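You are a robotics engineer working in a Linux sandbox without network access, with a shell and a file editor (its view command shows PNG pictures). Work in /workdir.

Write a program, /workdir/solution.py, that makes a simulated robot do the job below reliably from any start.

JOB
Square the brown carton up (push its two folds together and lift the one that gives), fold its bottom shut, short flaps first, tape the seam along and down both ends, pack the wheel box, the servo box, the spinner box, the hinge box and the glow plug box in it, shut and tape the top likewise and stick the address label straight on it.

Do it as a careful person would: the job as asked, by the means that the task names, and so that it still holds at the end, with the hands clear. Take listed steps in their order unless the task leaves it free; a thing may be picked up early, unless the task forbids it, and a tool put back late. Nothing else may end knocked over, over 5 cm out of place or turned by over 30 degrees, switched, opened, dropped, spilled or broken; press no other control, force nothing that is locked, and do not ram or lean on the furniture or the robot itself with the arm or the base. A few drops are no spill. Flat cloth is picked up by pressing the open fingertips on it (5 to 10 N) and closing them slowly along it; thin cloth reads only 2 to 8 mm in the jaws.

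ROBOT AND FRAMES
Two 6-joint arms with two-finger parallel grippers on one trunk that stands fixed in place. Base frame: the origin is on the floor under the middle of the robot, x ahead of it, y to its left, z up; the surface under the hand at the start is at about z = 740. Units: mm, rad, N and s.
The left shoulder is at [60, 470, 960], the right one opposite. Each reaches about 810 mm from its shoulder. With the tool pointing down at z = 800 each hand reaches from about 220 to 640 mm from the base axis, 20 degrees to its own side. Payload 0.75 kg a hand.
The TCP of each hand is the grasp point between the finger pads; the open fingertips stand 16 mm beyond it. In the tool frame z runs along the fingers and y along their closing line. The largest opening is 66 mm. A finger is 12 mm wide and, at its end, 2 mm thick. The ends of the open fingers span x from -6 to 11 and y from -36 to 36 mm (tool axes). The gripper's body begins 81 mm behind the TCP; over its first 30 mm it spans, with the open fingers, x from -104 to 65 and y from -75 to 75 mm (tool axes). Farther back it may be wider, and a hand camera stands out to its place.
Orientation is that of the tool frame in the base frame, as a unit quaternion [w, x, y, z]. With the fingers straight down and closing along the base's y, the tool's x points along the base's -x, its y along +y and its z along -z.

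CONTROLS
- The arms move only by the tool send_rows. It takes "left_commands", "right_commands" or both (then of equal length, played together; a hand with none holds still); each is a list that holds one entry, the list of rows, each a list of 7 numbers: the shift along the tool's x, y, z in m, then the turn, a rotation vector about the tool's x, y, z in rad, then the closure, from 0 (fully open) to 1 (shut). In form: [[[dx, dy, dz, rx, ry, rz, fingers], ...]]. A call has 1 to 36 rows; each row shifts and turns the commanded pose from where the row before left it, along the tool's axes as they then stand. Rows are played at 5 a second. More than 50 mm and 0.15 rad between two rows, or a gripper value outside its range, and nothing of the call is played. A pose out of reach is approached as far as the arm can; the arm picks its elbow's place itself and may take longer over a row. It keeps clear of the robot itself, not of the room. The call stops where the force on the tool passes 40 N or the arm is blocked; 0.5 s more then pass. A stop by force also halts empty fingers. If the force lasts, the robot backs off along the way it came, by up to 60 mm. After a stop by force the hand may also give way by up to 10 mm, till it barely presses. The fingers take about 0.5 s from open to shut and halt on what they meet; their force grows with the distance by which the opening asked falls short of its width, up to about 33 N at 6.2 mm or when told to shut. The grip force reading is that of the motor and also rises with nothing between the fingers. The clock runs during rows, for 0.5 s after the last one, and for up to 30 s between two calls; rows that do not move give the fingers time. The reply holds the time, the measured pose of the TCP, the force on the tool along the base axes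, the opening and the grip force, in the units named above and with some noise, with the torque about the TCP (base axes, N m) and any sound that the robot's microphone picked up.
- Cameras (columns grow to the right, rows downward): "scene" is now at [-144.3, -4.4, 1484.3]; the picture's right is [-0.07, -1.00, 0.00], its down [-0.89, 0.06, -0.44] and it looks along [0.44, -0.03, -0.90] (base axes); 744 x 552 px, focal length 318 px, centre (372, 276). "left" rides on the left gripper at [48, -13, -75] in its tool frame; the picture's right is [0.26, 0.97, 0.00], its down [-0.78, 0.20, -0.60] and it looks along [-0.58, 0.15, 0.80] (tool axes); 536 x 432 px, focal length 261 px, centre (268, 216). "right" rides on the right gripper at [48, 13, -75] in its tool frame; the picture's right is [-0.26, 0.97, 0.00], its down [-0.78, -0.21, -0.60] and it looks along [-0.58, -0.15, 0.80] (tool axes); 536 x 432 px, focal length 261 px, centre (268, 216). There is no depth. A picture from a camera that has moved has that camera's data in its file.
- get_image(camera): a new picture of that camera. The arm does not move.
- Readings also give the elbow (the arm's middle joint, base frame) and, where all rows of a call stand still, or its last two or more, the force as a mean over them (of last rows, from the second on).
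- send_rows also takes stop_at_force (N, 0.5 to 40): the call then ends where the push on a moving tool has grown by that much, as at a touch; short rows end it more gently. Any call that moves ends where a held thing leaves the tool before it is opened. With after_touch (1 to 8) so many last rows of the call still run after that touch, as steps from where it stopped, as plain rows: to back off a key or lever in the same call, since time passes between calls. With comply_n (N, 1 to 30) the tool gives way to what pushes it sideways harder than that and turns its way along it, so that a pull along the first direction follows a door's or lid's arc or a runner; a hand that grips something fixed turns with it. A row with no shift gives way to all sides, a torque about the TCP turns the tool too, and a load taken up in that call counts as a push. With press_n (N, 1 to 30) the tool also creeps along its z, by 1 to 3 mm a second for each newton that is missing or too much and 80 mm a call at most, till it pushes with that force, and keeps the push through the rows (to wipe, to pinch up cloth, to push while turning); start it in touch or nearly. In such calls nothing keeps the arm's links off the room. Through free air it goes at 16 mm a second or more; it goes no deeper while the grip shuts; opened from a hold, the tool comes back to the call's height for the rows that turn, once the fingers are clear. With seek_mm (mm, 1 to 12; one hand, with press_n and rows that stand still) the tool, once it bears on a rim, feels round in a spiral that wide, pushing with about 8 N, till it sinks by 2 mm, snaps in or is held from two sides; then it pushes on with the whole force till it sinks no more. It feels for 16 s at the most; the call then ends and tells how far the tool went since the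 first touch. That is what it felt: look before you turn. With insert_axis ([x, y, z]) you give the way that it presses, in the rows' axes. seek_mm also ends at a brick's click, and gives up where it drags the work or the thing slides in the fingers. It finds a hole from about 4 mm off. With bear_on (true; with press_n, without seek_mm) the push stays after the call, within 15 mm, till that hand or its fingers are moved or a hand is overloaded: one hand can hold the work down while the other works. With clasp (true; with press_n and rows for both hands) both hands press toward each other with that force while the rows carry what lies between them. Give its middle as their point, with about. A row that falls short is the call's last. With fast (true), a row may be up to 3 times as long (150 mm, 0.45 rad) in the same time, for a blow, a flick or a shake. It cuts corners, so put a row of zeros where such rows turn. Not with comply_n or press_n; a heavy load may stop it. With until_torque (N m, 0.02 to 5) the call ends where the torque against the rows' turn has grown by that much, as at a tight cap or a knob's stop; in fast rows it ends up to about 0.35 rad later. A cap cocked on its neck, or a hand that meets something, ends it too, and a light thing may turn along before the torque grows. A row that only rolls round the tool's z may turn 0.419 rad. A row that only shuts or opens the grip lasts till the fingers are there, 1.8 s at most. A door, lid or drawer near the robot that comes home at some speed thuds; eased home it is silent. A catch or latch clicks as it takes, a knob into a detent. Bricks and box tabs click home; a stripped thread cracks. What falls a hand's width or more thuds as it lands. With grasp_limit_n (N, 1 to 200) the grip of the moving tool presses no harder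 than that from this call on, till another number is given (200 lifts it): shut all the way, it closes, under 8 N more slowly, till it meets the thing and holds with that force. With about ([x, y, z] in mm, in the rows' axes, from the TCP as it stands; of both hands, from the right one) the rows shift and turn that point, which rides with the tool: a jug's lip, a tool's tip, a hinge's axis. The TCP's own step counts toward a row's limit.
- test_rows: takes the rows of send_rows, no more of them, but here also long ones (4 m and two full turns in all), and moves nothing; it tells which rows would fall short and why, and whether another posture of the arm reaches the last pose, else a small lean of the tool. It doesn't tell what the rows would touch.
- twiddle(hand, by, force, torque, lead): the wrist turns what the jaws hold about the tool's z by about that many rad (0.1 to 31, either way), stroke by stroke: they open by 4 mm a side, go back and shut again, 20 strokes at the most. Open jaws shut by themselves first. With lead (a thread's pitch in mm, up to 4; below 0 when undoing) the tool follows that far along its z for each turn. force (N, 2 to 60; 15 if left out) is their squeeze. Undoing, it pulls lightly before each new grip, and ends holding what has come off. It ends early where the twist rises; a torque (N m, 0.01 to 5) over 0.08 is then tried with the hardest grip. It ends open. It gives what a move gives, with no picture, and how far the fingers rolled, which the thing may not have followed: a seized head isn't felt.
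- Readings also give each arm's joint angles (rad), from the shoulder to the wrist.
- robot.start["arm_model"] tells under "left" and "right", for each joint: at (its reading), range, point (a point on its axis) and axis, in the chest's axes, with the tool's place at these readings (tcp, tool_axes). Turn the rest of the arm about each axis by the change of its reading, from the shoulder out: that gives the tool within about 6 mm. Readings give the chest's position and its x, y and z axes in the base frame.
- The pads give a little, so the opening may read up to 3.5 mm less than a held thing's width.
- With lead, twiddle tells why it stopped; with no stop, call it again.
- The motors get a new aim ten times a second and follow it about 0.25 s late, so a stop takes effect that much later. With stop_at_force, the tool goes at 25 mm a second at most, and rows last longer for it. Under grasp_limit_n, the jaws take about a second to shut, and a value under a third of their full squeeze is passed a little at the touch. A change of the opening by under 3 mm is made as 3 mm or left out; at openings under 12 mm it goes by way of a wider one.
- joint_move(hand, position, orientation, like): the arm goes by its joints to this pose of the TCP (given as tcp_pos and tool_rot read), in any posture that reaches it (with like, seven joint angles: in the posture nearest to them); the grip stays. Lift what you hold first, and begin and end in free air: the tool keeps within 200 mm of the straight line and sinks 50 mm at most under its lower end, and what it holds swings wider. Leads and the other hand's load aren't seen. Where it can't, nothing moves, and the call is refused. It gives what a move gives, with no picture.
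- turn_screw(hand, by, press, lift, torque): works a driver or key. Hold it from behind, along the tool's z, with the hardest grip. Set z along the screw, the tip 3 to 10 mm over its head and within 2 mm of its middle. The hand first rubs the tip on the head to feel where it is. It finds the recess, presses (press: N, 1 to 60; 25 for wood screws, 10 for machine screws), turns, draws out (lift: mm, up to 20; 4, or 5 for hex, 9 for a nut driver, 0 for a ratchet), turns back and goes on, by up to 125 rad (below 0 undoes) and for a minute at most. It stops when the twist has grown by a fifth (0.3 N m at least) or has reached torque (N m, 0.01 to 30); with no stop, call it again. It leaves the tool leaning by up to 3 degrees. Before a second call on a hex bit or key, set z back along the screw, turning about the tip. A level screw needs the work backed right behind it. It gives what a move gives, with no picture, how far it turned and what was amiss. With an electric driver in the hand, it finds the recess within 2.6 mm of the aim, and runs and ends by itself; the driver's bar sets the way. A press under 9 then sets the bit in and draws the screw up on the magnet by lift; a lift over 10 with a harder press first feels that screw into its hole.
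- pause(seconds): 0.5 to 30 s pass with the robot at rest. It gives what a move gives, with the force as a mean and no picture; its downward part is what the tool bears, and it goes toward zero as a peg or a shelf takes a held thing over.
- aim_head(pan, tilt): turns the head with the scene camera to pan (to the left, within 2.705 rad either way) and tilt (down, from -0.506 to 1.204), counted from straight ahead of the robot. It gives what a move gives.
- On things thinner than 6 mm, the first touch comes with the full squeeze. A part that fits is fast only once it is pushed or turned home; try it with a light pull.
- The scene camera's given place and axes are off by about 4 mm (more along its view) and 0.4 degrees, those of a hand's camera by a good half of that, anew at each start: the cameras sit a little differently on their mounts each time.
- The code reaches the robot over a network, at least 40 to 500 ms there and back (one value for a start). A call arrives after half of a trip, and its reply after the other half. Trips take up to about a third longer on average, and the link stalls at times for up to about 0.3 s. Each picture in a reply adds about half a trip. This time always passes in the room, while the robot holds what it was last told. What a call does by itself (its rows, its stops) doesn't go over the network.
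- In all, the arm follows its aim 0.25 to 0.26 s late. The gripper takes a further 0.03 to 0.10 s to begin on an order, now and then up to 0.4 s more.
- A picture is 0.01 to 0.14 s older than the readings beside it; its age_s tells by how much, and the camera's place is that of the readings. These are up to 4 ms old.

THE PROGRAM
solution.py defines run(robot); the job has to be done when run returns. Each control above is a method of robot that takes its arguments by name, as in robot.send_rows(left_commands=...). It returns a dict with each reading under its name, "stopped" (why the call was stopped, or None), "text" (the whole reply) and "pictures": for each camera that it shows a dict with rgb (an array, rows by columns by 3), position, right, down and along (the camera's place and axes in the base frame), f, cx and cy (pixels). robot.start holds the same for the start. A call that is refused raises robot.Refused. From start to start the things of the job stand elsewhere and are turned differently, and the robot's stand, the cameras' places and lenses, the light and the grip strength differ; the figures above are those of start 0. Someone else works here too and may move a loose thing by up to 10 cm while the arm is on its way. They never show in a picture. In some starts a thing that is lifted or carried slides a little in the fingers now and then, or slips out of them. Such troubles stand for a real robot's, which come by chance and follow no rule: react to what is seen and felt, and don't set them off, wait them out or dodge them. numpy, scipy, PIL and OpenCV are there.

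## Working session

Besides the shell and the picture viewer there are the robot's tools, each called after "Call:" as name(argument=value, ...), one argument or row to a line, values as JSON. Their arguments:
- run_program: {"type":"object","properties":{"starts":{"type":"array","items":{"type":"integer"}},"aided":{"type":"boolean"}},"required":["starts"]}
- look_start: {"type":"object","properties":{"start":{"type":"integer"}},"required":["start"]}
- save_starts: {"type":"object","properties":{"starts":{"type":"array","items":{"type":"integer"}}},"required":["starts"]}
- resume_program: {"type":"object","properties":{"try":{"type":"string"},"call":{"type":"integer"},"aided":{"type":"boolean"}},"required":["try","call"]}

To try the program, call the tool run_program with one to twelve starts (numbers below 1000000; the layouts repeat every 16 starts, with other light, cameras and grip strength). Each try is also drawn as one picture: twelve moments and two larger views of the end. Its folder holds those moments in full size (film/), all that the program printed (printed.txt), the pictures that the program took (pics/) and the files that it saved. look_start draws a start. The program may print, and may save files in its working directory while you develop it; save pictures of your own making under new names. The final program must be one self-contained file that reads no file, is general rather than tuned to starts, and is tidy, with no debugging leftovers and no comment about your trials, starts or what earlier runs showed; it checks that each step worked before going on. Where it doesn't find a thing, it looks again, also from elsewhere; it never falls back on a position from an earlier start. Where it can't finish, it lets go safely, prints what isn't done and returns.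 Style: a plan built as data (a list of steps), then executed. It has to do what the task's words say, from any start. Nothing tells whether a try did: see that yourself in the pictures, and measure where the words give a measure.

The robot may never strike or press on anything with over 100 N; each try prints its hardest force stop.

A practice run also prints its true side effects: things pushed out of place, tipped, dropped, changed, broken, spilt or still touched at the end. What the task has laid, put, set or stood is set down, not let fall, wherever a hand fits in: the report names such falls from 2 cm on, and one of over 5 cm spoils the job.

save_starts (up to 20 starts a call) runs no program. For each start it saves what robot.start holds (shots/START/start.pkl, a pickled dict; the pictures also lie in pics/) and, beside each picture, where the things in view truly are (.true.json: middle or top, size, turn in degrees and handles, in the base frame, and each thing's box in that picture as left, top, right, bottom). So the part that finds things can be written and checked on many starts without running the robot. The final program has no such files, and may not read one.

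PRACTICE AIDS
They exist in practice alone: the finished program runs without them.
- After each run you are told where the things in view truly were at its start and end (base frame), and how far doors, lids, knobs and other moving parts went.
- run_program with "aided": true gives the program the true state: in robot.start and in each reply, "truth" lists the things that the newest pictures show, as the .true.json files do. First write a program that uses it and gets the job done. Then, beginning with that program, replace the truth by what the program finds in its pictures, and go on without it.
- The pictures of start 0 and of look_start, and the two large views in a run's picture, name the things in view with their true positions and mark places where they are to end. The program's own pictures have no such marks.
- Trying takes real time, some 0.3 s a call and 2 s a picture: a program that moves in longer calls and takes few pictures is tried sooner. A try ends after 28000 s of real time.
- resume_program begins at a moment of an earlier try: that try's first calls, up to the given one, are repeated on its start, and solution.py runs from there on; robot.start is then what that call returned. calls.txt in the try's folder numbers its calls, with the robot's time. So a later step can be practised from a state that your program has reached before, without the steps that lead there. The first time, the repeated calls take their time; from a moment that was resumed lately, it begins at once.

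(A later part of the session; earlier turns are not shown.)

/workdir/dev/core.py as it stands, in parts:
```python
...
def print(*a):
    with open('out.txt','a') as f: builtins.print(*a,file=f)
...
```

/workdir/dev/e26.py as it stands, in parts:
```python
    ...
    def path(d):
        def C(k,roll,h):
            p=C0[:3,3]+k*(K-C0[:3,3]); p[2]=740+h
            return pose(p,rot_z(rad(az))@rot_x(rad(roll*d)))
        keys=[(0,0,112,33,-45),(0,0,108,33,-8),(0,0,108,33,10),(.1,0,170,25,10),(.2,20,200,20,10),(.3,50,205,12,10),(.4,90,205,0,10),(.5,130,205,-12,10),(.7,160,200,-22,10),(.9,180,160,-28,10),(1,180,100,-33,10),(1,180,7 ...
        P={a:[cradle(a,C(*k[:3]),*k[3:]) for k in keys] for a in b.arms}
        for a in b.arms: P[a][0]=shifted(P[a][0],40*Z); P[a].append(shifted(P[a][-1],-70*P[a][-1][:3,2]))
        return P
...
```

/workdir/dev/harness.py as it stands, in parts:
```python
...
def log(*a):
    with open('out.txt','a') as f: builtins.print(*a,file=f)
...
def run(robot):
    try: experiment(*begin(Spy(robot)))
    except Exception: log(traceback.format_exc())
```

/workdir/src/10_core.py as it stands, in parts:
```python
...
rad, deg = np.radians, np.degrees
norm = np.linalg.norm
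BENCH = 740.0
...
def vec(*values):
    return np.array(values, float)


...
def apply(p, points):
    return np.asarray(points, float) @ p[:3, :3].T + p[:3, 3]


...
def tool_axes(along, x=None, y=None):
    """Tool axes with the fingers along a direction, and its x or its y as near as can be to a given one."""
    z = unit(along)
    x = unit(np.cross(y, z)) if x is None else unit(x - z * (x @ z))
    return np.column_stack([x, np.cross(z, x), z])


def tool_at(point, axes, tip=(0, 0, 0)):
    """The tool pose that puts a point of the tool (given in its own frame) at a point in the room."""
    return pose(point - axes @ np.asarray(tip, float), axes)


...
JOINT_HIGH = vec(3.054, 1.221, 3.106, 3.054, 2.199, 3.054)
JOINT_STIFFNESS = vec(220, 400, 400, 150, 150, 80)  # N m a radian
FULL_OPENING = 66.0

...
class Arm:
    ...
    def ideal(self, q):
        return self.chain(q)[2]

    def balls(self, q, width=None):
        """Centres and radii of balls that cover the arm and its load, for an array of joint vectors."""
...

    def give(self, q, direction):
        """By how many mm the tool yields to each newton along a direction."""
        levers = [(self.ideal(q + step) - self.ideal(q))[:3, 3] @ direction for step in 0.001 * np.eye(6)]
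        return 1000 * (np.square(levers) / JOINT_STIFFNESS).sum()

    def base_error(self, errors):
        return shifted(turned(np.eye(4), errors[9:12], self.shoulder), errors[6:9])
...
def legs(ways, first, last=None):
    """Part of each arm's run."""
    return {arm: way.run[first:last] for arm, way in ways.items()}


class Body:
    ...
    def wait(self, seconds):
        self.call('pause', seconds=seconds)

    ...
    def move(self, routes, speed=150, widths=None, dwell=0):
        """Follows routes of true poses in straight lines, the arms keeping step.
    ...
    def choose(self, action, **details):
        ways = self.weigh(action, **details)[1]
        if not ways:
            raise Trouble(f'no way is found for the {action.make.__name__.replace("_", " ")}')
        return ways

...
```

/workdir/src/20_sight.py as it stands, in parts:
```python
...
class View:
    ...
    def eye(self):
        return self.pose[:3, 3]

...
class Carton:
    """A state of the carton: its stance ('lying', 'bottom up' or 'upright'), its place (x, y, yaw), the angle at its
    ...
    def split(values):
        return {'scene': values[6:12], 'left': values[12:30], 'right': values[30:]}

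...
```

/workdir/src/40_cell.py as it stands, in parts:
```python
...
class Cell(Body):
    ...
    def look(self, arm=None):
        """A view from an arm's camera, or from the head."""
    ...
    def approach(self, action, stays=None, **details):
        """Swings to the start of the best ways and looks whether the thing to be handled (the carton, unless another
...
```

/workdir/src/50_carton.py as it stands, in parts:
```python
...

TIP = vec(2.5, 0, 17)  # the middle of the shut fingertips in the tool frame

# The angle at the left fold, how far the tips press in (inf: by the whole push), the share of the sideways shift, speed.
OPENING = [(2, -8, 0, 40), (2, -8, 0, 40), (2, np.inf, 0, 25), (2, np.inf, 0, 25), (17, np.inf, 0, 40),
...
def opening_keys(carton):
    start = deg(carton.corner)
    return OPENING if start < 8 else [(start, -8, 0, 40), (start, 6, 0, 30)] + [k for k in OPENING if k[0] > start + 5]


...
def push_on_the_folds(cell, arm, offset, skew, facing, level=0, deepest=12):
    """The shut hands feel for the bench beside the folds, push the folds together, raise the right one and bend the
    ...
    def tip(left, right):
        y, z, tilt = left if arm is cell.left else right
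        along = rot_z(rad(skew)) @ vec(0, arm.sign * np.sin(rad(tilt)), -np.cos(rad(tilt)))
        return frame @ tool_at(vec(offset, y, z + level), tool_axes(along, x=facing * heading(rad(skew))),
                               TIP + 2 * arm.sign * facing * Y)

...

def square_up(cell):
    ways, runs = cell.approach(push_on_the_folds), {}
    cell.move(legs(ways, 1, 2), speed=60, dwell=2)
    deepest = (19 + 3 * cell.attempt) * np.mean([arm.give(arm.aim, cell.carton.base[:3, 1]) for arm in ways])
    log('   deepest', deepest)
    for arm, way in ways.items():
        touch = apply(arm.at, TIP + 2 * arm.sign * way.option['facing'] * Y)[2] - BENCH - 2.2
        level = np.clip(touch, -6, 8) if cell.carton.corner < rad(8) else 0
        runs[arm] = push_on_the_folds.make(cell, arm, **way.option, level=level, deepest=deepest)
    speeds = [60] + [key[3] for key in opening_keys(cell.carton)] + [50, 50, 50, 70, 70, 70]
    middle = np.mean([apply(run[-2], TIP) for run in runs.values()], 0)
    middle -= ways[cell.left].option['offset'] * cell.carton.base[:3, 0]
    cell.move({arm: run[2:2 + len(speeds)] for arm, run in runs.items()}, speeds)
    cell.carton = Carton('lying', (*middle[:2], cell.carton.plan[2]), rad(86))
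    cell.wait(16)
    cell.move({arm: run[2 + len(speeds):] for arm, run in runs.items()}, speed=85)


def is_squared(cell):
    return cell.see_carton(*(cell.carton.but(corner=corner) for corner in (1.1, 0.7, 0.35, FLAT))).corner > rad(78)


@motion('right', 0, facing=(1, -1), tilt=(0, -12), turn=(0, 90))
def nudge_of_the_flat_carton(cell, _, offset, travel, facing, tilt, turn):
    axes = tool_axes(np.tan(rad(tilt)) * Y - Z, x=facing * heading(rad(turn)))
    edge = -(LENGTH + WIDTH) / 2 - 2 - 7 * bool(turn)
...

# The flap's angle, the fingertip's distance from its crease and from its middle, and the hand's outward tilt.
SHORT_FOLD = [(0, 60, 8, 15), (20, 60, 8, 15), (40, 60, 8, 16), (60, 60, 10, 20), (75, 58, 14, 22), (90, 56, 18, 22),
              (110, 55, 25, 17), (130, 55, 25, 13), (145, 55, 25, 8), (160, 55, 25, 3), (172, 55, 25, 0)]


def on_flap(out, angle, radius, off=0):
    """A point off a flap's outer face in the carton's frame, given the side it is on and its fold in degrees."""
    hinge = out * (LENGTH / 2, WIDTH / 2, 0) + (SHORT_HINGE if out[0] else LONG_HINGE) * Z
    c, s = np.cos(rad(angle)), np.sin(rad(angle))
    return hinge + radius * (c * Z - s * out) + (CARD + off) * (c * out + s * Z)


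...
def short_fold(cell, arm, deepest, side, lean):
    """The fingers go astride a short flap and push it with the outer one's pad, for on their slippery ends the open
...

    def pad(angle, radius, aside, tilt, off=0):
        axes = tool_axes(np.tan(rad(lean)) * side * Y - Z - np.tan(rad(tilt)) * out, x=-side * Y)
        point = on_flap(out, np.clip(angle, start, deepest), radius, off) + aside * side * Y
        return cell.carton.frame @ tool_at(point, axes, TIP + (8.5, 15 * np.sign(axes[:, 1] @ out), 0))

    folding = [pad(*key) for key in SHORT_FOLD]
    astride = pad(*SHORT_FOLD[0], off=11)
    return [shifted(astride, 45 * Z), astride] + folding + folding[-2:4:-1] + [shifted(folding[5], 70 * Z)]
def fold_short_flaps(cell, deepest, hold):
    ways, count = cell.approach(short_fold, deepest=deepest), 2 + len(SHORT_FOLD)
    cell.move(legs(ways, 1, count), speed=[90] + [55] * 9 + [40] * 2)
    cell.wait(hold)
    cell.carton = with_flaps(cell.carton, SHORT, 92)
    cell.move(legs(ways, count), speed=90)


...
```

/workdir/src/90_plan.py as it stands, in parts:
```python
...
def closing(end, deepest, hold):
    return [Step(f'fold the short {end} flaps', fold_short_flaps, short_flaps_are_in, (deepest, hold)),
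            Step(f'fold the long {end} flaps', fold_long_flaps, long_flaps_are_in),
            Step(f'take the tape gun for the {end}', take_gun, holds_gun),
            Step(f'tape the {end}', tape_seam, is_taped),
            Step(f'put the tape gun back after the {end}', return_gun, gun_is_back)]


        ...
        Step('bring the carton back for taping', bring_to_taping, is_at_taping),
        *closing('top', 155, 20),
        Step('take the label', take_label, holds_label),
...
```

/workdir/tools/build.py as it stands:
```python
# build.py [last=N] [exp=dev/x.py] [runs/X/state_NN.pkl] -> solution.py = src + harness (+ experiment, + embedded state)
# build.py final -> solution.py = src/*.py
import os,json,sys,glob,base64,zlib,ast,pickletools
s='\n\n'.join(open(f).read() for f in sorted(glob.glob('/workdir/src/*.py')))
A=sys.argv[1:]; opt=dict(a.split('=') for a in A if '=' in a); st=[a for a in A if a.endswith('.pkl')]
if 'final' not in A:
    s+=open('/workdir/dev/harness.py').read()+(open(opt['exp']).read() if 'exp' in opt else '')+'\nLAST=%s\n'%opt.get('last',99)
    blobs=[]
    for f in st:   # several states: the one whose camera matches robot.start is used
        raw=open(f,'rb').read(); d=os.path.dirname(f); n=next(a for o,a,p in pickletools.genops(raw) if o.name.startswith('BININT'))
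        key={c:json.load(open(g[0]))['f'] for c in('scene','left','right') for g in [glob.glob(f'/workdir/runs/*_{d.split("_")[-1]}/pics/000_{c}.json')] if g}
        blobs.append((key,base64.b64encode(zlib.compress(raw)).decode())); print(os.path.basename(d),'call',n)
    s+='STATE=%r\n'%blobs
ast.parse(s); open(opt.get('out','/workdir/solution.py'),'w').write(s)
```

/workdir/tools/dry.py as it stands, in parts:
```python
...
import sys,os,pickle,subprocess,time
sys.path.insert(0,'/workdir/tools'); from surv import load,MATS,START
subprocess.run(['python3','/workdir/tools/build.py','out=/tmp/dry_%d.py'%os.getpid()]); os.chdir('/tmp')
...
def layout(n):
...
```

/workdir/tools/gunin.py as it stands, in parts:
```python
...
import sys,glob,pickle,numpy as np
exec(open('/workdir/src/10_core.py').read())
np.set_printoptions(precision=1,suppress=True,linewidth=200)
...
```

```bash
cd /workdir && cat > /tmp/e.py <<'EOF'
import sys; sys.path.insert(0,'/workdir/tools'); from ed import sub
sub('src/50_carton.py',
'''def square_up(cell):
    ways, runs = cell.approach(push_on_the_folds), {}
    cell.move(legs(ways, 1, 2), speed=60, dwell=2)
    deepest = (19 + 3 * cell.attempt) * np.mean([arm.give(arm.aim, cell.carton.base[:3, 1]) for arm in ways])
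    log('   deepest', deepest)
    for arm, way in ways.items():
        touch = apply(arm.at, TIP + 2 * arm.sign * way.option['facing'] * Y)[2] - BENCH - 2.2
        level = np.clip(touch, -6, 8) if cell.carton.corner < rad(8) else 0
        runs[arm] = push_on_the_folds.make(cell, arm, **way.option, level=level, deepest=deepest)
    speeds = [60] + [key[3] for key in opening_keys(cell.carton)] + [50, 50, 50, 70, 70, 70]
    middle = np.mean([apply(run[-2], TIP) for run in runs.values()], 0)
    middle -= ways[cell.left].option['offset'] * cell.carton.base[:3, 0]
    cell.move({arm: run[2:2 + len(speeds)] for arm, run in runs.items()}, speeds)
    cell.carton = Carton('lying', (*middle[:2], cell.carton.plan[2]), rad(86))
    cell.wait(16)
    cell.move({arm: run[2 + len(speeds):] for arm, run in runs.items()}, speed=85)
''',
'''def square_up(cell):
    def revise(**changes):
        for arm, way in ways.items():
            option = {**way.option, **{name: values[arm] for name, values in changes.items()}}
            ways[arm] = way._replace(option=option, run=push_on_the_folds.make(cell, arm, **option))

    ways, first = cell.approach(push_on_the_folds), 2
    speeds = [0, 60, 60] + [key[3] for key in opening_keys(cell.carton)] + [50, 50, 50, 70, 70, 70]
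    cell.move(legs(ways, 1, 2), speed=60, dwell=2)
    if cell.carton.corner < rad(8):
        tips = {arm: apply(arm.at, TIP + 2 * arm.sign * way.option['facing'] * Y) for arm, way in ways.items()}
        revise(level={arm: np.clip(tip[2] - BENCH - 2.2, -6, 8) for arm, tip in tips.items()})
        deepest, missing = 0, 12
        while missing > 3 and deepest < 20:
            deepest += missing / 3
            revise(deepest=dict.fromkeys(ways, deepest))
            cell.move(legs(ways, first, 6), speed=speeds[first:6], dwell=1)
            first, missing = 5, PUSH + 3 * cell.attempt - max(norm(arm.force) for arm in ways)
    cell.move(legs(ways, first, len(speeds)), speed=speeds[first:])
    middle = np.mean([apply(way.run[-2], TIP) for way in ways.values()], 0)
    middle -= ways[cell.left].option['offset'] * cell.carton.base[:3, 0]
    cell.carton = Carton('lying', (*middle[:2], cell.carton.plan[2]), rad(86))
    cell.wait(16)
    cell.move(legs(ways, len(speeds)), speed=85)
''',
'''TIP = vec(2.5, 0, 17)  # the middle of the shut fingertips in the tool frame
''','''TIP = vec(2.5, 0, 17)  # the middle of the shut fingertips in the tool frame
PUSH = 27  # the force reading in N at which the folds are pressed together hard enough
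''')
sub('src/10_core.py','''    def give(self, q, direction):
        """By how many mm the tool yields to each newton along a direction."""
        levers = [(self.ideal(q + step) - self.ideal(q))[:3, 3] @ direction for step in 0.001 * np.eye(6)]
        return 1000 * (np.square(levers) / JOINT_STIFFNESS).sum()

''','','''JOINT_STIFFNESS = vec(220, 400, 400, 150, 150, 80)  # N m a radian
''','')
EOF
python3 /tmp/e.py; grep -n "give\b\|JOINT_STIFF" src/*.py
cat > dev/x5.py <<'EOF'
def experiment(cell,number):
    # how hard must the push be? lift to 17 deg at several force readings
    ways=cell.approach(push_on_the_folds)
    def revise(**changes):
        for arm, way in ways.items():
            option = {**way.option, **{name: values[arm] for name, values in changes.items()}}
            ways[arm] = way._replace(option=option, run=push_on_the_folds.make(cell, arm, **option))
    cell.move(legs(ways, 1, 2), speed=60, dwell=2)
    tips = {arm: apply(arm.at, TIP + 2 * arm.sign * way.option['facing'] * Y) for arm, way in ways.items()}
    revise(level={arm: np.clip(tip[2] - BENCH - 2.2, -6, 8) for arm, tip in tips.items()})
    log([w.option for w in ways.values()])
    first=2; deepest=0
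    for push in (17,22,27,32):
        missing=6
        while missing>2 and deepest<20:
            deepest+=missing/3; revise(deepest=dict.fromkeys(ways,deepest))
            cell.move(legs(ways,first,6),speed=30,dwell=1); first=5; missing=push-max(norm(arm.force) for arm in ways)
            log('deepest',deepest,[round(norm(a.force)) for a in ways])
        cell.move(legs(ways,6,9),speed=[25,40,40]); log('lifted',[round(norm(a.force)) for a in ways]); cell.look()
        if max(abs(t['now']) for n,t in cell.robot.truth.items() if 'now' in t and 'brown' in n and 'wall' in n or 0 if 'now' in t)>999: break
        cell.move(legs(ways,6,7),speed=40); cell.look()
EOF
sed -i '/>999/d' dev/x5.py
python3 tools/build.py exp=dev/x5.py runs/064_start5/state_03.pkl runs/064_start6/state_03.pkl runs/064_start8/state_03.pkl
```

```text
src/10_core.py:476:        """Of the runs that the options give, the one that suits the arm best and leaves it most room."""
src/20_sight.py:287:        give = [0.002] * 5 if self.corner <= FLAT else [0.15] + [0.03] * 4 if self.stance == 'lying' else [0.08] + [0.25] * 4
src/20_sight.py:289:                              np.r_[self.plan, self.corner, self.flaps], [15, 15, 0.15] + give, (10, 6, 4, 3))
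064_start5 call 58
064_start6 call 69
064_start8 call 67
```

Call:
resume_program(
  try="064_start5",
  call=58,
  aided=true,
)

```text
start 5: the program ran to its end; ended at 153 s after 25 calls; force stops 0; side effects: sc carton is still touched; sc carton back is still touched; sc carton left is still touched; picture: runs/065_start5/film.png
truly, at the start (base frame, mm): brown carton middle [363.0, -101.0, 742.0], turned -84.0 degrees; wheel box middle [461.0, 102.0, 753.0], turned -90.0 degrees; brown carton inside top [318.0, -105.0, 818.0], turned -84.0 degrees; servo box middle [334.0, 187.0, 755.0], turned 63.0 degrees; spinner box middle [586.0, 213.0, 760.0], turned 110.0 degrees; hinge box middle [451.0, 233.0, 750.0], turned 142.0 degrees; glow plug box middle [338.0, 284.0, 751.0], turned 51.0 degrees; address label middle [497.0, -424.0, 815.0], turned -90.0 degrees; brown carton left wall middle [359.0, -66.0, 748.0], turned to 2.0 degrees (shut 90.0, open 0.0); brown carton left bottom flap middle [275.0, -75.0, 748.0], turned to 0.0 degrees (shut 90.0, open 0.0); brown carton front bottom flap middle [274.0, -110.0, 742.0], turned to 0.0 degrees (shut 90.0, open 0.0); brown carton back wall middle [378.0, -250.0, 751.0], turned to 178.0 degrees (shut 90.0, open 0.0); brown carton back bottom flap middle [290.0, -259.0, 751.0], turned to 0.0 degrees (shut 90.0, open 0.0); brown carton left top flap middle [444.0, -57.0, 748.0], turned to 0.0 degrees (shut 90.0, open 0.0); brown carton front top flap middle [451.0, -91.0, 742.0], turned to 0.0 degrees (shut 90.0, open 0.0); brown carton back top flap middle [467.0, -240.0, 751.0], turned to 0.0 degrees (shut 90.0, open 0.0)
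truly, at the end (base frame, mm): brown carton middle [367.0, -105.0, 742.0], turned -84.0 degrees; wheel box middle [509.0, 328.0, 753.0], turned -68.0 degrees; brown carton inside top [322.0, -110.0, 818.0], turned -84.0 degrees; servo box middle [288.0, 373.0, 755.0], turned 83.0 degrees; spinner box middle [586.0, 213.0, 760.0], turned 110.0 degrees; hinge box middle [451.0, 233.0, 750.0], turned 142.0 degrees; glow plug box middle [338.0, 284.0, 751.0], turned 51.0 degrees; address label middle [497.0, -424.0, 815.0], turned -90.0 degrees; brown carton right wall middle [385.0, -290.0, 744.0], turned to 2.0 degrees (shut 90.0, open 0.0); brown carton left wall middle [363.0, -70.0, 748.0], turned to 2.0 degrees (shut 90.0, open 0.0); brown carton left bottom flap middle [279.0, -79.0, 748.0], turned to 0.0 degrees (shut 90.0, open 0.0); brown carton back wall middle [382.0, -255.0, 751.0], turned to 178.0 degrees (shut 90.0, open 0.0); brown carton front bottom flap middle [278.0, -114.0, 742.0], turned to 0.1 degrees (shut 90.0, open 0.0); brown carton back bottom flap middle [293.0, -263.0, 751.0], turned to 0.0 degrees (shut 90.0, open 0.0); brown carton left top flap middle [448.0, -62.0, 748.0], turned to 0.0 degrees (shut 90.0, open 0.0); brown carton back top flap middle [470.0, -246.0, 751.0], turned to 0.0 degrees (shut 90.0, open 0.0)
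truly, parts that move: brown carton left wall turns from 90 (shut) to 0 (open) degrees: 2 at the start, 2 to 17.4 on the way, 2 at the end; brown carton left bottom flap turns from 90 (shut) to 0 (open) degrees: 0 at the start, 0 to 0 on the way, 0 at the end; brown carton front bottom flap turns from 90 (shut) to 0 (open) degrees: 0 at the start, 0 to 0.1 on the way, 0.1 at the end; brown carton back wall turns from 90 (shut) to 0 (open) degrees: 178 at the start, 162.6 to 178 on the way, 178 at the end; brown carton back bottom flap turns from 90 (shut) to 0 (open) degrees: 0 at the start, 0 to 0 on the way, 0 at the end; brown carton left top flap turns from 90 (shut) to 0 (open) degrees: 0 at the start, 0 to 0 on the way, 0 at the end; brown carton front top flap turns from 90 (shut) to 0 (open) degrees: 0 at the start, 0 to 0 on the way, 0 at the end; brown carton back top flap turns from 90 (shut) to 0 (open) degrees: 0 at the start, 0 to 0 on the way, 0 at the end
```

Call:
resume_program(
  try="064_start6",
  call=69,
  aided=true,
)

```text
start 6: the program ran to its end; ended at 137 s after 24 calls; force stops 0; side effects: sc carton is still touched; sc carton right is still touched; sc carton back is still touched; sc carton left is still touched; picture: runs/066_start6/film.png
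truly, at the start (base frame, mm): brown carton middle [406.0, -128.0, 742.0], turned -71.0 degrees; wheel box middle [417.0, 308.0, 753.0], turned -128.0 degrees; brown carton inside top [364.0, -143.0, 818.0], turned -71.0 degrees; servo box middle [466.0, 154.0, 755.0], turned -146.0 degrees; spinner box middle [543.0, 48.0, 760.0], turned -139.0 degrees; hinge box middle [659.0, 112.0, 750.0], turned 92.0 degrees; glow plug box middle [433.0, 55.0, 751.0], turned 72.0 degrees; address label middle [645.0, -468.0, 815.0], turned -93.0 degrees; brown carton back wall middle [455.0, -269.0, 751.0], turned to 178.0 degrees (shut 90.0, open 0.0); brown carton back bottom flap middle [372.0, -299.0, 751.0], turned to 0.0 degrees (shut 90.0, open 0.0); brown carton back top flap middle [539.0, -240.0, 751.0], turned to 0.0 degrees (shut 90.0, open 0.0); carton leaflet middle [677.0, -165.0, 885.0], turned -90.0 degrees; brown carton left top flap middle [475.0, -67.0, 748.0], turned to 0.0 degrees (shut 90.0, open 0.0); brown carton left wall middle [394.0, -95.0, 748.0], turned to 2.0 degrees (shut 90.0, open 0.0); brown carton front bottom flap middle [322.0, -157.0, 742.0], turned to 0.0 degrees (shut 90.0, open 0.0); brown carton front top flap middle [490.0, -99.0, 742.0], turned to 0.0 degrees (shut 90.0, open 0.0)
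truly, at the end (base frame, mm): brown carton middle [410.0, -136.0, 742.0], turned -71.0 degrees; wheel box middle [417.0, 308.0, 753.0], turned -128.0 degrees; brown carton inside top [368.0, -151.0, 818.0], turned -71.0 degrees; servo box middle [339.0, 362.0, 755.0], turned -128.0 degrees; spinner box middle [536.0, 232.0, 760.0], turned -124.0 degrees; hinge box middle [659.0, 112.0, 750.0], turned 92.0 degrees; glow plug box middle [537.0, 344.0, 751.0], turned 104.0 degrees; address label middle [645.0, -468.0, 815.0], turned -93.0 degrees; brown carton left wall middle [399.0, -103.0, 749.0], turned to 2.3 degrees (shut 90.0, open 0.0); brown carton right wall middle [470.0, -312.0, 745.0], turned to 2.3 degrees (shut 90.0, open 0.0); brown carton left bottom flap middle [319.0, -130.0, 749.0], turned to 0.0 degrees (shut 90.0, open 0.0); brown carton back wall middle [459.0, -278.0, 752.0], turned to 177.7 degrees (shut 90.0, open 0.0); brown carton left top flap middle [480.0, -76.0, 749.0], turned to 0.0 degrees (shut 90.0, open 0.0); brown carton back bottom flap middle [374.0, -307.0, 752.0], turned to 0.0 degrees (shut 90.0, open 0.0); brown carton front bottom flap middle [326.0, -165.0, 742.0], turned to 0.1 degrees (shut 90.0, open 0.0); brown carton front top flap middle [495.0, -108.0, 742.0], turned to 0.0 degrees (shut 90.0, open 0.0)
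truly, parts that move: brown carton back wall turns from 90 (shut) to 0 (open) degrees: 178 at the start, 162.2 to 178 on the way, 177.7 at the end; brown carton back bottom flap turns from 90 (shut) to 0 (open) degrees: 0 at the start, 0 to 0 on the way, 0 at the end; brown carton back top flap turns from 90 (shut) to 0 (open) degrees: 0 at the start, -1.2 to 0 on the way, -1.1 at the end; brown carton left top flap turns from 90 (shut) to 0 (open) degrees: 0 at the start, 0 to 0 on the way, 0 at the end; brown carton left wall turns from 90 (shut) to 0 (open) degrees: 2 at the start, 2 to 17.8 on the way, 2.3 at the end; brown carton front bottom flap turns from 90 (shut) to 0 (open) degrees: 0 at the start, 0 to 0.1 on the way, 0.1 at the end; brown carton front top flap turns from 90 (shut) to 0 (open) degrees: 0 at the start, 0 to 0 on the way, 0 at the end; brown carton left bottom flap turns from 90 (shut) to 0 (open) degrees: 0 at the start, 0 to 0 on the way, 0 at the end
```

```bash
cd /workdir; ls -dt runs/* | head -3; for d in $(ls -dt runs/* | head -2); do echo $d; cut -c1-200 $d/out.txt | sed 's/  */ /g'; done
```

```text
runs/066_start6
runs/065_start5
runs/064_start1
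runs/066_start6
 way push_on_the_folds l {'facing': -1, 'skew': -15, 'offset': -18} cost 6.0 slack 0.37 q5 0.43 q3 1.37 {}
 way push_on_the_folds r {'facing': 1, 'skew': 0, 'offset': -18} cost 2.3 slack 0.39 q5 1.22 q3 1.54 {}
 m 70 112s l[354 -13 816] e[0.5 1.4 0. ] 0.1 F[-3 5 3] w0.0 r[ 483 -402 814] e[ 0.5 -1.7 -0.6] 0.4 F[-8 1 1] w0.0
 look v026s 71 bbf=0 btf=0 bw=178 fbf=0 ftf=0 lbf=0 ltf=0 lw=2 ton[406.0, -128.0, 742.0] -71.0 0 ide[364.0, -143.0, 818.0] -71.0 None
 m 72 114s l[354 -13 752] e[-1.6 -1.3 0.6] 0.4 F[-3 4 2] w0.0 r[ 483 -402 750] e[-0.5 -2.1 2. ] 0.1 F[-14 -2 12] w0.0
[{'facing': -1, 'skew': -15, 'offset': -18, 'level': np.float64(-5.636960789943555)}, {'facing': 1, 'skew': 0, 'offset': -18, 'level': np.float64(-4.201329960612907)}]
 m 73 117s l[359 -26 751] e[1.5 3.3 0.8] 0.4 F[-9 16 9] w0.0 r[ 479 -388 761] e[ 2.7 -7. -0.6] 0.8 F[10 -7 -4] w0.0
deepest 2.0 [20, 13]
 m 74 119s l[359 -26 751] e[1.7 3. 0.8] 0.4 F[-8 15 10] w0.0 r[ 476 -382 799] e[ 4.3 -11.1 -0.7] 1.3 F[ 9 -7 -4] w0.0
lifted [20, 12]
 look v027s 75 bbf=0 btf=0 bw=178 fbf=0 ftf=0 lbf=0 ltf=0 lw=2 ton[407.0, -131.0, 753.0] -71.0 6 ide[363.0, -138.0, 830.0] -71.0 None
 m 76 120s l[359 -26 751] e[1.8 2.7 0.8] 0.4 F[-7 12 8] w0.0 r[ 479 -388 761] e[ 1.9 -8.1 -0.9] 1.1 F[-7 -5 3] w0.0
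 look v028s 77 bbf=0 btf=0 bw=178 fbf=0 ftf=0 lbf=0 ltf=0 lw=2 ton[408.0, -132.0, 742.0] -71.0 0 ide[365.0, -146.0, 818.0] -71.0 None
 m 78 122s l[360 -28 751] e[1.7 3.9 0.7] 0.5 F[-11 20 12] w0.0 r[ 478 -386 761] e[ 3. -10.4 -1.1] 1.2 F[ 5 -9 0] w0.0
deepest 4.0 [25, 10]
 m 79 124s l[360 -28 751] e[1.9 3.6 0.6] 0.4 F[-9 17 10] w0.0 r[ 476 -380 799] e[ 5.3 -13.9 -0.3] 1.7 F[ 11 -10 -4] w0.0
lifted [22, 15]
 look v029s 80 bbf=0 btf=0 bw=178 fbf=0 ftf=0 lbf=0 ltf=0 lw=2 ton[408.0, -132.0, 753.0] -71.0 6 ide[363.0, -139.0, 830.0] -71.0 None
 m 81 126s l[360 -28 751] e[2. 3.4 0.5] 0.5 F[-6 14 8] w0.0 r[ 478 -386 761] e[ 3.6 -10.8 -0.9] 1.3 F[-6 -6 5] w0.0
 look v030s 82 bbf=0 btf=0 bw=178 fbf=0 ftf=0 lbf=0 ltf=0 lw=2 ton[408.0, -133.0, 742.0] -71.0 0 ide[366.0, -147.0, 818.0] -71.0 None
 m 83 127s l[360 -30 751] e[1.6 4.9 0.5] 0.5 F[-12 21 12] w0.0 r[ 477 -385 761] e[ 4.7 -12.8 -1. ] 1.4 F[ 7 -11 1] w0.0
deepest 6.0 [27, 13]
 m 84 129s l[360 -30 751] e[2. 4.4 0.6] 0.5 F[-10 20 11] w0.0 r[ 475 -379 799] e[ 6.5 -16.1 -0.5] 2.1 F[ 11 -10 -4] w0.0
lifted [25, 15]
 look v031s 85 bbf=0 bw=171 fbf=0 ftf=0 lbf=0 ltf=0 lw=8 rbf=0 ton[409.0, -133.0, 748.0] -71.0 3 ide[365.0, -144.0, 825.0] -71.0 None
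 m 86 131s l[360 -30 751] e[2. 4.1 0.6] 0.4 F[-9 18 11] w0.0 r[ 477 -385 761] e[ 5.5 -13.7 0.4] 1.5 F[-4 -9 4] w0.0
 look v032s 87 bbf=0 btf=0 bw=177 fbf=0 ftf=0 lbf=0 ltf=0 lw=2 ton[409.0, -134.0, 742.0] -71.0 0 ide[367.0, -148.0, 818.0] -71.0 None
 m 88 132s l[361 -32 751] e[1.9 4.8 0.6] 0.5 F[-10 19 12] w0.0 r[ 477 -383 761] e[ 6.3 -15.5 -1.2] 1.8 F[ 12 -13 0] w0.0
deepest 8.0 [25, 18]
 m 89 133s l[362 -34 751] e[2. 6.3 0.8] 0.8 F[-14 27 16] w0.0 r[ 476 -380 761] e[ 7.7 -18.7 -0.2] 2.4 F[ 11 -16 -4] w0.0
deepest 10.395095540883554 [34, 20]
 m 90 135s l[362 -34 751] e[2.3 5.5 0.6] 0.7 F[-12 23 13] w0.0 r[ 474 -374 798] e[ 6.7 -19.5 2. ] 2.7 F[ 11 -14 -2] w0.0
lifted [29, 18]
 look v033s 91 bbf=0 bw=162 fbf=0 ftf=0 lbf=0 ltf=0 lw=17 rbf=0 ton[410.0, -136.0, 742.0] -71.0 0 ide[368.0, -151.0, 818.0] -71.0 None
 m 92 137s l[362 -34 751] e[2.5 5.2 0.6] 0.7 F[-10 22 14] w0.0 r[ 476 -380 761] e[ 6.7 -20.3 0.1] 2.4 F[ -1 -13 3] w0.0
 look v034s 93 bbf=0 btf=-1 bw=177 fbf=0 ftf=0 lbf=0 ltf=0 lw=2 ton[410.0, -136.0, 742.0] -71.0 0 ide[368.0, -151.0, 818.0] -71.0 None
runs/065_start5
 way push_on_the_folds l {'facing': 1, 'skew': -15, 'offset': -34} cost 5.2 slack 0.48 q5 0.51 q3 1.62 {}
 way push_on_the_folds r {'facing': 1, 'skew': -15, 'offset': -34} cost 4.2 slack 0.46 q5 0.73 q3 2.37 {}
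 m 59 112s l[ 552 152 1029] e[-2. -0.7 -4.8] 1.1 F[-5 4 1] w0.0
 m 61 120s l[314 22 816] e[-0.1 -1.3 1.1] 0.1 F[-2 4 2] w0.0 r[ 353 -386 814] e[ 1.8 -0.1 -0.4] 0.3 F[ 1 -1 2] w0.0
 look v025s 62 bbf=0 btf=0 bw=178 fbf=0 lbf=0 ltf=0 lw=2 ton[363.0, -101.0, 742.0] -84.0 0 ide[318.0, -105.0, 818.0] -84.0 None
 m 63 123s l[314 22 752] e[-1.3 -0.8 0.5] 0.3 F[-5 5 5] w0.0 r[ 353 -386 750] e[4. 0. 1.3] 0.7 F[-5 -2 10] w0.0
[{'facing': 1, 'skew': -15, 'offset': -34, 'level': np.float64(-5.656566292829734)}, {'facing': 1, 'skew': -15, 'offset': -34, 'level': np.float64(-4.873729252957742)}]
 m 64 126s l[315 8 751] e[2.5 4.2 1. ] 0.4 F[-8 17 11] w0.0 r[ 351 -372 760] e[ 5.7 -6. 0.8] 1.4 F[ 4 -10 0] w0.0
deepest 2.0 [22, 10]
 m 65 128s l[315 8 751] e[2.8 3.9 1. ] 0.5 F[-7 19 12] w0.0 r[ 350 -366 799] e[ 7.6 -9.7 0.7] 2.0 F[ 5 -13 -4] w0.0
lifted [23, 14]
 look v026s 66 bbf=0 btf=0 bw=178 fbf=0 ftf=0 lbf=0 ltf=0 lw=2 ton[364.0, -102.0, 753.0] -84.0 6 ide[319.0, -99.0, 829.0] -84.0 None
 m 67 131s l[315 8 751] e[2.8 3.7 0.8] 0.3 F[-5 12 8] w0.0 r[ 351 -372 760] e[ 6.6 -5.8 1. ] 1.3 F[-2 -6 4] w0.0
 look v027s 68 bbf=0 btf=0 bw=178 fbf=0 ftf=0 lbf=0 ltf=0 lw=2 ton[364.0, -103.0, 742.0] -85.0 0 ide[320.0, -107.0, 819.0] -85.0 None
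 m 69 133s l[315 6 751] e[3.2 4.9 1.1] 0.5 F[-8 18 12] w0.0 r[ 351 -370 760] e[ 7.9 -8.5 0.2] 1.6 F[ 0 -9 4] w0.0
deepest 4.0 [23, 10]
 m 70 135s l[315 6 751] e[3.4 4.6 1.1] 0.5 F[-5 18 12] w0.0 r[ 350 -364 798] e[ 6.6 -9. 0.9] 1.8 F[ 6 -11 -5] w0.0
lifted [22, 13]
 look v028s 71 bbf=0 btf=0 bw=162 fbf=0 lbf=0 ltf=0 lw=17 rbf=0 ton[364.0, -104.0, 742.0] -85.0 0 ide[320.0, -108.0, 819.0] -85.0 None
 m 72 138s l[315 6 751] e[3.6 4.4 1. ] 0.5 F[-7 19 12] w0.0 r[ 351 -370 760] e[ 7.9 -8.9 0.5] 1.9 F[ -3 -11 3] w0.0
 look v029s 73 bbf=0 btf=0 bw=178 fbf=0 ftf=0 lbf=0 ltf=0 lw=2 ton[365.0, -104.0, 742.0] -84.0 0 ide[321.0, -108.0, 819.0] -84.0 None
 m 74 140s l[316 4 751] e[3.4 6. 0.8] 0.6 F[-9 24 15] w0.0 r[ 351 -368 760] e[ 8.7 -10.8 0.1] 2.2 F[ -1 -16 6] w0.0
deepest 6.0 [29, 17]
 m 75 142s l[316 4 751] e[3.7 5.6 0.8] 0.6 F[-7 22 14] w0.0 r[ 350 -362 798] e[ 8.3 -11.5 1.3] 2.3 F[ 6 -13 -3] w0.0
lifted [27, 14]
 look v030s 76 bbf=0 btf=0 bw=162 fbf=0 lbf=0 ltf=0 lw=17 rbf=0 ton[365.0, -105.0, 742.0] -85.0 0 ide[321.0, -109.0, 819.0] -85.0 None
 m 77 145s l[316 4 751] e[4.2 5.7 0.9] 0.6 F[-7 19 13] w0.0 r[ 351 -368 760] e[ 9.9 -11.3 0.9] 2.0 F[ -2 -13 3] w0.0
 look v031s 78 bbf=0 btf=0 bw=177 fbf=0 lbf=0 ltf=0 lw=2 ton[366.0, -104.0, 742.0] -84.0 0 ide[322.0, -109.0, 819.0] -84.0 None
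 m 79 147s l[316 2 751] e[4.5 7.2 0.9] 0.7 F[-9 26 17] w0.0 r[ 351 -366 760] e[ 11.8 -13.8 0.3] 2.7 F[ 1 -17 4] w0.0
deepest 8.0 [33, 18]
 m 80 149s l[316 2 751] e[4.8 6.7 0.7] 0.7 F[-9 26 16] w0.0 r[ 350 -360 798] e[ 10.5 -14.4 0.8] 2.9 F[ 6 -18 -1] w0.0
lifted [32, 19]
 look v032s 81 bbf=0 btf=0 bw=163 fbf=0 lbf=0 ltf=0 lw=16 rbf=0 ton[367.0, -105.0, 742.0] -84.0 0 ide[322.0, -110.0, 818.0] -84.0 None
 m 82 152s l[316 2 751] e[4.9 6.5 0.7] 0.7 F[-8 24 15] w0.0 r[ 351 -366 760] e[ 10.6 -13.2 0.4] 2.3 F[ -2 -15 4] w0.0
 look v033s 83 bbf=0 btf=0 bw=178 fbf=0 lbf=0 ltf=0 lw=2 ton[367.0, -105.0, 742.0] -84.0 0 ide[322.0, -110.0, 818.0] -84.0 None
```

```bash
cd /workdir && sed -i 's/^PUSH = 27 /PUSH = 30 /' src/50_carton.py && cat > /tmp/g.py <<'EOF'
import sys,os
sys.argv=['dry']; exec(open('/workdir/tools/dry.py').read().split("if __name__=='__main__'")[0])
for n in (2,0,14):
  c=layout(n); c.boxes={}
  for stance in('bottom up','upright'):
    c.carton=Carton(stance,c.taping_place,rad(86) if stance=='bottom up' else rad(90),flaps=rad([0,0,0,0] if stance=='bottom up' else [-50,0,-50,0]))
    W=c.choose(short_fold,deepest=172 if stance=='bottom up' else 155)
    print(n,stance,[w.option for w in W.values()],[round(w.cost,1) for w in W.values()])
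    tl,tr=W[c.left].track,W[c.right].track
    out=[]
    for i in range(0,len(tl),3):
        a,ra=c.left.balls(tl[i],30); b,rb=c.right.balls(tr[i],30); d=norm(a[:,None]-b,axis=-1)-ra[:,None]-rb; k=np.unravel_index(d.argmin(),d.shape)
        out.append(f'{i//3}:{d.min():.0f}{tuple(int(x) for x in k)}')
    print('  ',' '.join(out[:14]))
EOF
python3 /tmp/g.py
```

```text
2 bottom up [{'side': 1, 'lean': 22, 'deepest': 172}, {'side': -1, 'lean': 22, 'deepest': 172}] [np.float64(2.4), np.float64(11.4)]
   0:120(19, 19) 1:120(19, 19) 2:99(19, 19) 3:58(19, 19) 4:26(19, 19) 5:14(19, 19) 6:12(19, 19) 7:10(19, 19) 8:-6(23, 19) 9:-7(19, 19) 10:-9(19, 19) 11:-5(19, 19) 12:4(19, 19) 13:-5(19, 19)Traceback (most recent call last):
  File "/tmp/g.py", line 7, in <module>
    W=c.choose(short_fold,deepest=172 if stance=='bottom up' else 155)
  File "<string>", line 30, in why
  File "<string>", line 2209, in _c
  File "<string>", line 511, in choose
sol.Trouble: no way is found for the short fold
```

```bash
cd /workdir && cat > /tmp/e.py <<'EOF'
import sys; sys.path.insert(0,'/workdir/tools'); from ed import sub
sub('src/50_carton.py',
'''# The flap's angle, the fingertip's distance from its crease and from its middle, and the hand's outward tilt.
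SHORT_FOLD = [(0, 60, 8, 15), (20, 60, 8, 15), (40, 60, 8, 16), (60, 60, 10, 20), (75, 58, 14, 22), (90, 56, 18, 22),
              (110, 55, 25, 17), (130, 55, 25, 13), (145, 55, 25, 8), (160, 55, 25, 3), (172, 55, 25, 0)]
''','''# The flap's angle, the fingertip's distance from its crease and from its middle, the hand's outward tilt and width.
SHORT_FOLD = [(0, 60, 8, 15, 30), (20, 60, 8, 15, 30), (40, 60, 8, 16, 30), (60, 60, 10, 20, 30), (75, 58, 14, 22, 30),
              (90, 56, 18, 22, 22), (110, 55, 25, 17, 14), (130, 55, 25, 13, 14), (145, 55, 25, 8, 14),
              (160, 55, 25, 3, 14), (172, 55, 25, 0, 14)]
''',
'''    def pad(angle, radius, aside, tilt, off=0):
        axes = tool_axes(np.tan(rad(lean)) * side * Y - Z - np.tan(rad(tilt)) * out, x=-side * Y)
        point = on_flap(out, np.clip(angle, start, deepest), radius, off) + aside * side * Y
        return cell.carton.frame @ tool_at(point, axes, TIP + (8.5, 15 * np.sign(axes[:, 1] @ out), 0))

    folding = [pad(*key) for key in SHORT_FOLD]
''','''    def pad(angle, radius, aside, tilt, width, off=0):
        axes = tool_axes(np.tan(rad(lean)) * side * Y - Z - np.tan(rad(tilt)) * out, x=-side * Y)
        point = on_flap(out, max(angle, start), radius, off) + aside * side * Y
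        return cell.carton.frame @ tool_at(point, axes, TIP + (8.5, width / 2 * np.sign(axes[:, 1] @ out), 0))

    folding = [pad(*key) for key in SHORT_FOLD if key[0] <= deepest]
''',
'''    ways, count = cell.approach(short_fold, deepest=deepest), 2 + len(SHORT_FOLD)
    cell.move(legs(ways, 1, count), speed=[90] + [55] * 9 + [40] * 2)
''','''    ways = cell.approach(short_fold, deepest=deepest)
    widths = [short_fold.width] + [key[4] for key in SHORT_FOLD if key[0] <= deepest]
    count = 1 + len(widths)
    cell.move(legs(ways, 1, count), speed=[90] + [55] * (count - 2), widths=dict.fromkeys(ways, widths))
''')
sub('src/90_plan.py',"*closing('top', 155, 20)","*closing('top', 160, 20)")
EOF
python3 /tmp/e.py; sed -i 's/else 155)/else 160)/' /tmp/g.py; python3 /tmp/g.py; git -C /workdir log --oneline 2>/dev/null | head -3; grep -n "first_fold\|deep_fold" -r dev/old runs/064_start1/*.py 2>/dev/null | head -3; ls runs/064_start1 | head -20
```

```text
2 bottom up [{'side': 1, 'lean': 22, 'deepest': 172}, {'side': -1, 'lean': 22, 'deepest': 172}] [np.float64(2.4), np.float64(5.1)]
   0:120(19, 19) 1:120(19, 19) 2:99(19, 19) 3:58(19, 19) 4:26(19, 19) 5:14(19, 19) 6:12(19, 19) 7:17(19, 19) 8:8(19, 23) 9:8(19, 19) 10:7(19, 19) 11:10(19, 19) 12:20(19, 19) 13:10(19, 19)
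2 upright [{'side': 1, 'lean': 22, 'deepest': 160}, {'side': -1, 'lean': 22, 'deepest': 160}] [np.float64(2.4), np.float64(5.2)]
   0:120(19, 19) 1:120(19, 19) 2:99(19, 19) 3:58(19, 19) 4:26(19, 19) 5:14(19, 19) 6:12(19, 19) 7:17(19, 19) 8:8(23, 19) 9:8(19, 19) 10:7(19, 19) 11:10(19, 19) 12:7(19, 19) 13:8(19, 19)
0 bottom up [{'side': 1, 'lean': 22, 'deepest': 172}, {'side': -1, 'lean': 22, 'deepest': 172}] [np.float64(2.3), np.float64(5.1)]
   0:120(19, 19) 1:120(19, 19) 2:99(19, 19) 3:58(19, 19) 4:26(19, 19) 5:14(19, 19) 6:12(19, 19) 7:17(19, 19) 8:8(19, 23) 9:8(19, 19) 10:7(19, 19) 11:10(19, 19) 12:20(19, 19) 13:10(19, 19)
0 upright [{'side': 1, 'lean': 22, 'deepest': 160}, {'side': -1, 'lean': 22, 'deepest': 160}] [np.float64(2.3), np.float64(5.2)]
   0:120(19, 19) 1:120(19, 19) 2:99(19, 19) 3:58(19, 19) 4:26(19, 19) 5:14(19, 19) 6:12(19, 19) 7:17(19, 19) 8:8(23, 19) 9:8(19, 19) 10:7(19, 19) 11:10(19, 19) 12:7(19, 19) 13:8(19, 19)
14 bottom up [{'side': 1, 'lean': 22, 'deepest': 172}, {'side': -1, 'lean': 22, 'deepest': 172}] [np.float64(2.7), np.float64(5.1)]
   0:120(19, 19) 1:120(19, 19) 2:99(19, 19) 3:58(19, 19) 4:26(19, 19) 5:14(19, 19) 6:12(19, 19) 7:17(19, 19) 8:8(23, 19) 9:8(19, 19) 10:7(19, 19) 11:10(19, 19) 12:20(19, 19) 13:10(19, 19)
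14 upright [{'side': 1, 'lean': 22, 'deepest': 160}, {'side': -1, 'lean': 22, 'deepest': 160}] [np.float64(3.2), np.float64(5.1)]
   0:120(19, 19) 1:120(19, 19) 2:99(19, 19) 3:58(19, 19) 4:26(19, 19) 5:14(19, 19) 6:12(19, 19) 7:17(19, 19) 8:8(23, 19) 9:8(19, 19) 10:7(19, 19) 11:10(19, 19) 12:7(19, 19) 13:8(19, 19)
runs/064_start1/solution.py:1560:def first_fold(cell, arm, facing, ease, lean):
runs/064_start1/solution.py:1569:def deep_fold(cell, arm, deepest, side):
runs/064_start1/solution.py:1579:        ways = cell.approach(first_fold)
calls.txt
film
film.png
out.txt
pics
printed.txt
solution.py
state_01.pkl
state_02.pkl
state_03.pkl
state_04.pkl
state_05.pkl
state_06.pkl
state_07.pkl
state_08.pkl
state_09.pkl
state_10.pkl
state_11.pkl
state_12.pkl
state_13.pkl
```

```bash
cd /workdir && sed -n 1530,1592p runs/064_start1/solution.py; cat > /tmp/e.py <<'EOF'
import sys; sys.path.insert(0,'/workdir/tools'); from ed import sub
sub('src/50_carton.py',
"point = on_flap(out, max(angle, start), radius, off)","point = on_flap(out, np.clip(angle, start, deepest), radius, off)",
"for key in SHORT_FOLD if key[0] <= deepest]\n    astride","for key in SHORT_FOLD]\n    astride",
'''    ways = cell.approach(short_fold, deepest=deepest)
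    widths = [short_fold.width] + [key[4] for key in SHORT_FOLD if key[0] <= deepest]
    count = 1 + len(widths)
    cell.move(legs(ways, 1, count), speed=[90] + [55] * (count - 2), widths=dict.fromkeys(ways, widths))
''','''    ways, count = cell.approach(short_fold, deepest=deepest), 2 + len(SHORT_FOLD)
    widths = [short_fold.width] + [key[4] for key in SHORT_FOLD]
    cell.move(legs(ways, 1, count), speed=[90] + [55] * 9 + [40] * 2, widths=dict.fromkeys(ways, widths))
''')
sub('src/90_plan.py',"*closing('top', 160, 20)","*closing('top', 155, 20)")
EOF
python3 /tmp/e.py; python3 tools/build.py last=7 runs/064_start3/state_05.pkl runs/064_start4/state_05.pkl runs/064_start15/state_05.pkl
```

```text
# ---------------------------------------------------------------- the flaps

SHORT, LONG = [1, 3], [0, 2]

# The flap's angle, the tips' distance from its crease, the hand's outward tilt, the tips' distance from its face.
FIRST_FOLD = [(0, 95, 35, 30), (0, 60, 35, 22), (0, 60, 35, 0), (15, 60, 35, 0), (30, 58, 35, 0), (60, 50, 30, 0),
              (90, 40, 25, 0), (115, 34, 20, 0), (135, 30, 18, 0), (90, 40, 25, 0), (45, 75, 25, 45)]
DEEP_FOLD = [(55, 60, 20, 60), (75, 58, 20, 3), (90, 55, 17, 0), (110, 55, 16, 0), (130, 55, 13, 0),
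             (145, 55, 8, 0), (160, 55, 3, 0), (172, 55, 0, 0)]


def on_flap(out, angle, radius, off=0):
    """A point off a flap's outer face in the carton's frame, given the side it is on and its fold in degrees."""
    hinge = out * (LENGTH / 2, WIDTH / 2, 0) + (SHORT_HINGE if out[0] else LONG_HINGE) * Z
    c, s = np.cos(rad(angle)), np.sin(rad(angle))
    return hinge + radius * (c * Z - s * out) + (CARD + off) * (c * out + s * Z)


def leading_edge(tilt, angle, facing):
    """The edge of the fingertips that meets a flap which is folded by an angle, with the hand tilted outward."""
    return TIP + 8.5 * facing * np.interp(tilt + angle, (80, 100), (1, -1)) * X


def with_flaps(carton, which, angle):
    flaps = carton.flaps.copy()
    flaps[which] = rad(angle)
    return carton.but(flaps=flaps)


@motion(BOTH, FULL_OPENING, facing=(1, -1), ease=(0, 6, 12), lean=(0, 10, 20))
def first_fold(cell, arm, facing, ease, lean):
    out = -arm.sign * X
    return [cell.carton.frame @ tool_at(
        on_flap(out, angle, radius, off),
        rot_x(-rad(lean) * ramp(angle, 90, 15)) @ tool_axes(-Z - np.tan(rad(tilt - ease)) * out, x=-facing * out),
        leading_edge(tilt - ease, angle, facing)) for angle, radius, tilt, off in FIRST_FOLD]


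@motion(BOTH, 0, side=(1, -1))
def deep_fold(cell, arm, deepest, side):
    out = -arm.sign * X
    return [cell.carton.frame @ tool_at(on_flap(out, min(angle, deepest), radius, off) + 25 * side * Y,
                                        tool_axes(0.4 * side * Y - Z - np.tan(rad(tilt)) * out, x=-side * Y),
                                        TIP + 8.5 * X) for angle, radius, tilt, off in DEEP_FOLD]


def fold_short_flaps(cell, deepest, hold):
    """Folds the short flaps in, and so far down into the carton that they spring back no higher than level."""
    if cell.carton.flaps[SHORT].min() < rad(40):
        ways = cell.approach(first_fold)
        cell.move(legs(ways, 1, 3), speed=100)
        cell.move(legs(ways, 3), speed=[45] * 6 + [80, 120])
        cell.carton = with_flaps(cell.carton, SHORT, 53)
        cell.see_carton()
    ways = cell.approach(deep_fold, deepest=deepest)
    cell.move(legs(ways, 1), speed=[80] * 5 + [40] * 2)
    cell.wait(hold)
    cell.carton = with_flaps(cell.carton, SHORT, 92)
    cell.move({arm: way.run[-2::-1] for arm, way in ways.items()}, speed=90)


def short_flaps_are_in(cell, *_):
    return cell.see_carton().flaps[SHORT].min() > rad(75)
064_start3 call 79
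064_start4 call 96
064_start15 call 55
```

Call:
resume_program(
  try="064_start15",
  call=55,
  aided=true,
)

```text
start 15: the program ran to its end; ended at 185 s after 15 calls; force stops 0; side effects: none; picture: runs/067_start15/film.png
truly, at the start (base frame, mm): brown carton middle [470.0, 90.0, 742.0], turned -90.0 degrees; wheel box middle [593.0, 424.0, 753.0], turned 84.0 degrees; brown carton inside top [425.0, 90.0, 818.0], turned -90.0 degrees; servo box middle [423.0, 299.0, 755.0], turned -132.0 degrees; spinner box middle [333.0, 334.0, 760.0], turned -58.0 degrees; hinge box middle [342.0, 470.0, 750.0], turned 83.0 degrees; glow plug box middle [435.0, 464.0, 751.0], turned 82.0 degrees; address label middle [605.0, -275.0, 815.0], turned -90.0 degrees; brown carton back bottom flap middle [381.0, -60.0, 751.0], turned to 0.0 degrees (shut 90.0, open 0.0); brown carton front bottom flap middle [381.0, 90.0, 742.0], turned to 0.0 degrees (shut 90.0, open 0.0); brown carton left bottom flap middle [385.0, 125.0, 748.0], turned to 0.0 degrees (shut 90.0, open 0.0); brown carton back wall middle [470.0, -60.0, 751.0], turned to 178.0 degrees (shut 90.0, open 0.0); brown carton left wall middle [470.0, 125.0, 748.0], turned to 2.0 degrees (shut 90.0, open 0.0); brown carton back top flap middle [559.0, -60.0, 751.0], turned to 0.0 degrees (shut 90.0, open 0.0); brown carton left top flap middle [555.0, 125.0, 748.0], turned to 0.0 degrees (shut 90.0, open 0.0); brown carton front top flap middle [559.0, 90.0, 742.0], turned to 0.0 degrees (shut 90.0, open 0.0)
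truly, at the end (base frame, mm): brown carton middle [336.0, -179.0, 866.0], turned -29.0 degrees; wheel box middle [593.0, 424.0, 753.0], turned 84.0 degrees; brown carton inside top [373.0, -112.0, 911.0], turned -29.0 degrees; servo box middle [423.0, 299.0, 755.0], turned -132.0 degrees; spinner box middle [333.0, 334.0, 760.0], turned -58.0 degrees; hinge box middle [342.0, 470.0, 750.0], turned 83.0 degrees; glow plug box middle [435.0, 464.0, 751.0], turned 82.0 degrees; address label middle [605.0, -275.0, 815.0], turned -90.0 degrees; brown carton back bottom flap middle [403.0, -72.0, 944.0], turned to 45.9 degrees (shut 90.0, open 0.0); brown carton front bottom flap middle [350.0, -155.0, 944.0], turned to 45.8 degrees (shut 90.0, open 0.0); brown carton left bottom flap middle [311.0, -79.0, 911.0], turned to 93.6 degrees (shut 90.0, open 0.0); brown carton back wall middle [416.0, -48.0, 866.0], turned to 92.5 degrees (shut 90.0, open 0.0); brown carton right bottom flap middle [441.0, -147.0, 912.0], turned to 91.9 degrees (shut 90.0, open 0.0); brown carton left wall middle [278.0, -59.0, 866.0], turned to 87.5 degrees (shut 90.0, open 0.0); brown carton right wall middle [474.0, -167.0, 866.0], turned to 87.5 degrees (shut 90.0, open 0.0); brown carton back top flap middle [415.0, -48.0, 778.0], turned to 1.3 degrees (shut 90.0, open 0.0)
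truly, parts that move: brown carton back bottom flap turns from 90 (shut) to 0 (open) degrees: 0 at the start, -6.1 to 86.2 on the way, 45.9 at the end; brown carton front bottom flap turns from 90 (shut) to 0 (open) degrees: 0 at the start, 0 to 85.7 on the way, 45.8 at the end; brown carton left bottom flap turns from 90 (shut) to 0 (open) degrees: 0 at the start, 0 to 156.1 on the way, 93.6 at the end; brown carton back wall turns from 90 (shut) to 0 (open) degrees: 178 at the start, 45 to 178 on the way, 92.5 at the end; brown carton left wall turns from 90 (shut) to 0 (open) degrees: 2 at the start, 2 to 135 on the way, 87.5 at the end; brown carton back top flap turns from 90 (shut) to 0 (open) degrees: 0 at the start, 0 to 2.9 on the way, 1.3 at the end; brown carton left top flap turns from 90 (shut) to 0 (open) degrees: 0 at the start, 0 to 0 on the way, 0 at the end; brown carton front top flap turns from 90 (shut) to 0 (open) degrees: 0 at the start, 0 to 2 on the way, 2 at the end
```

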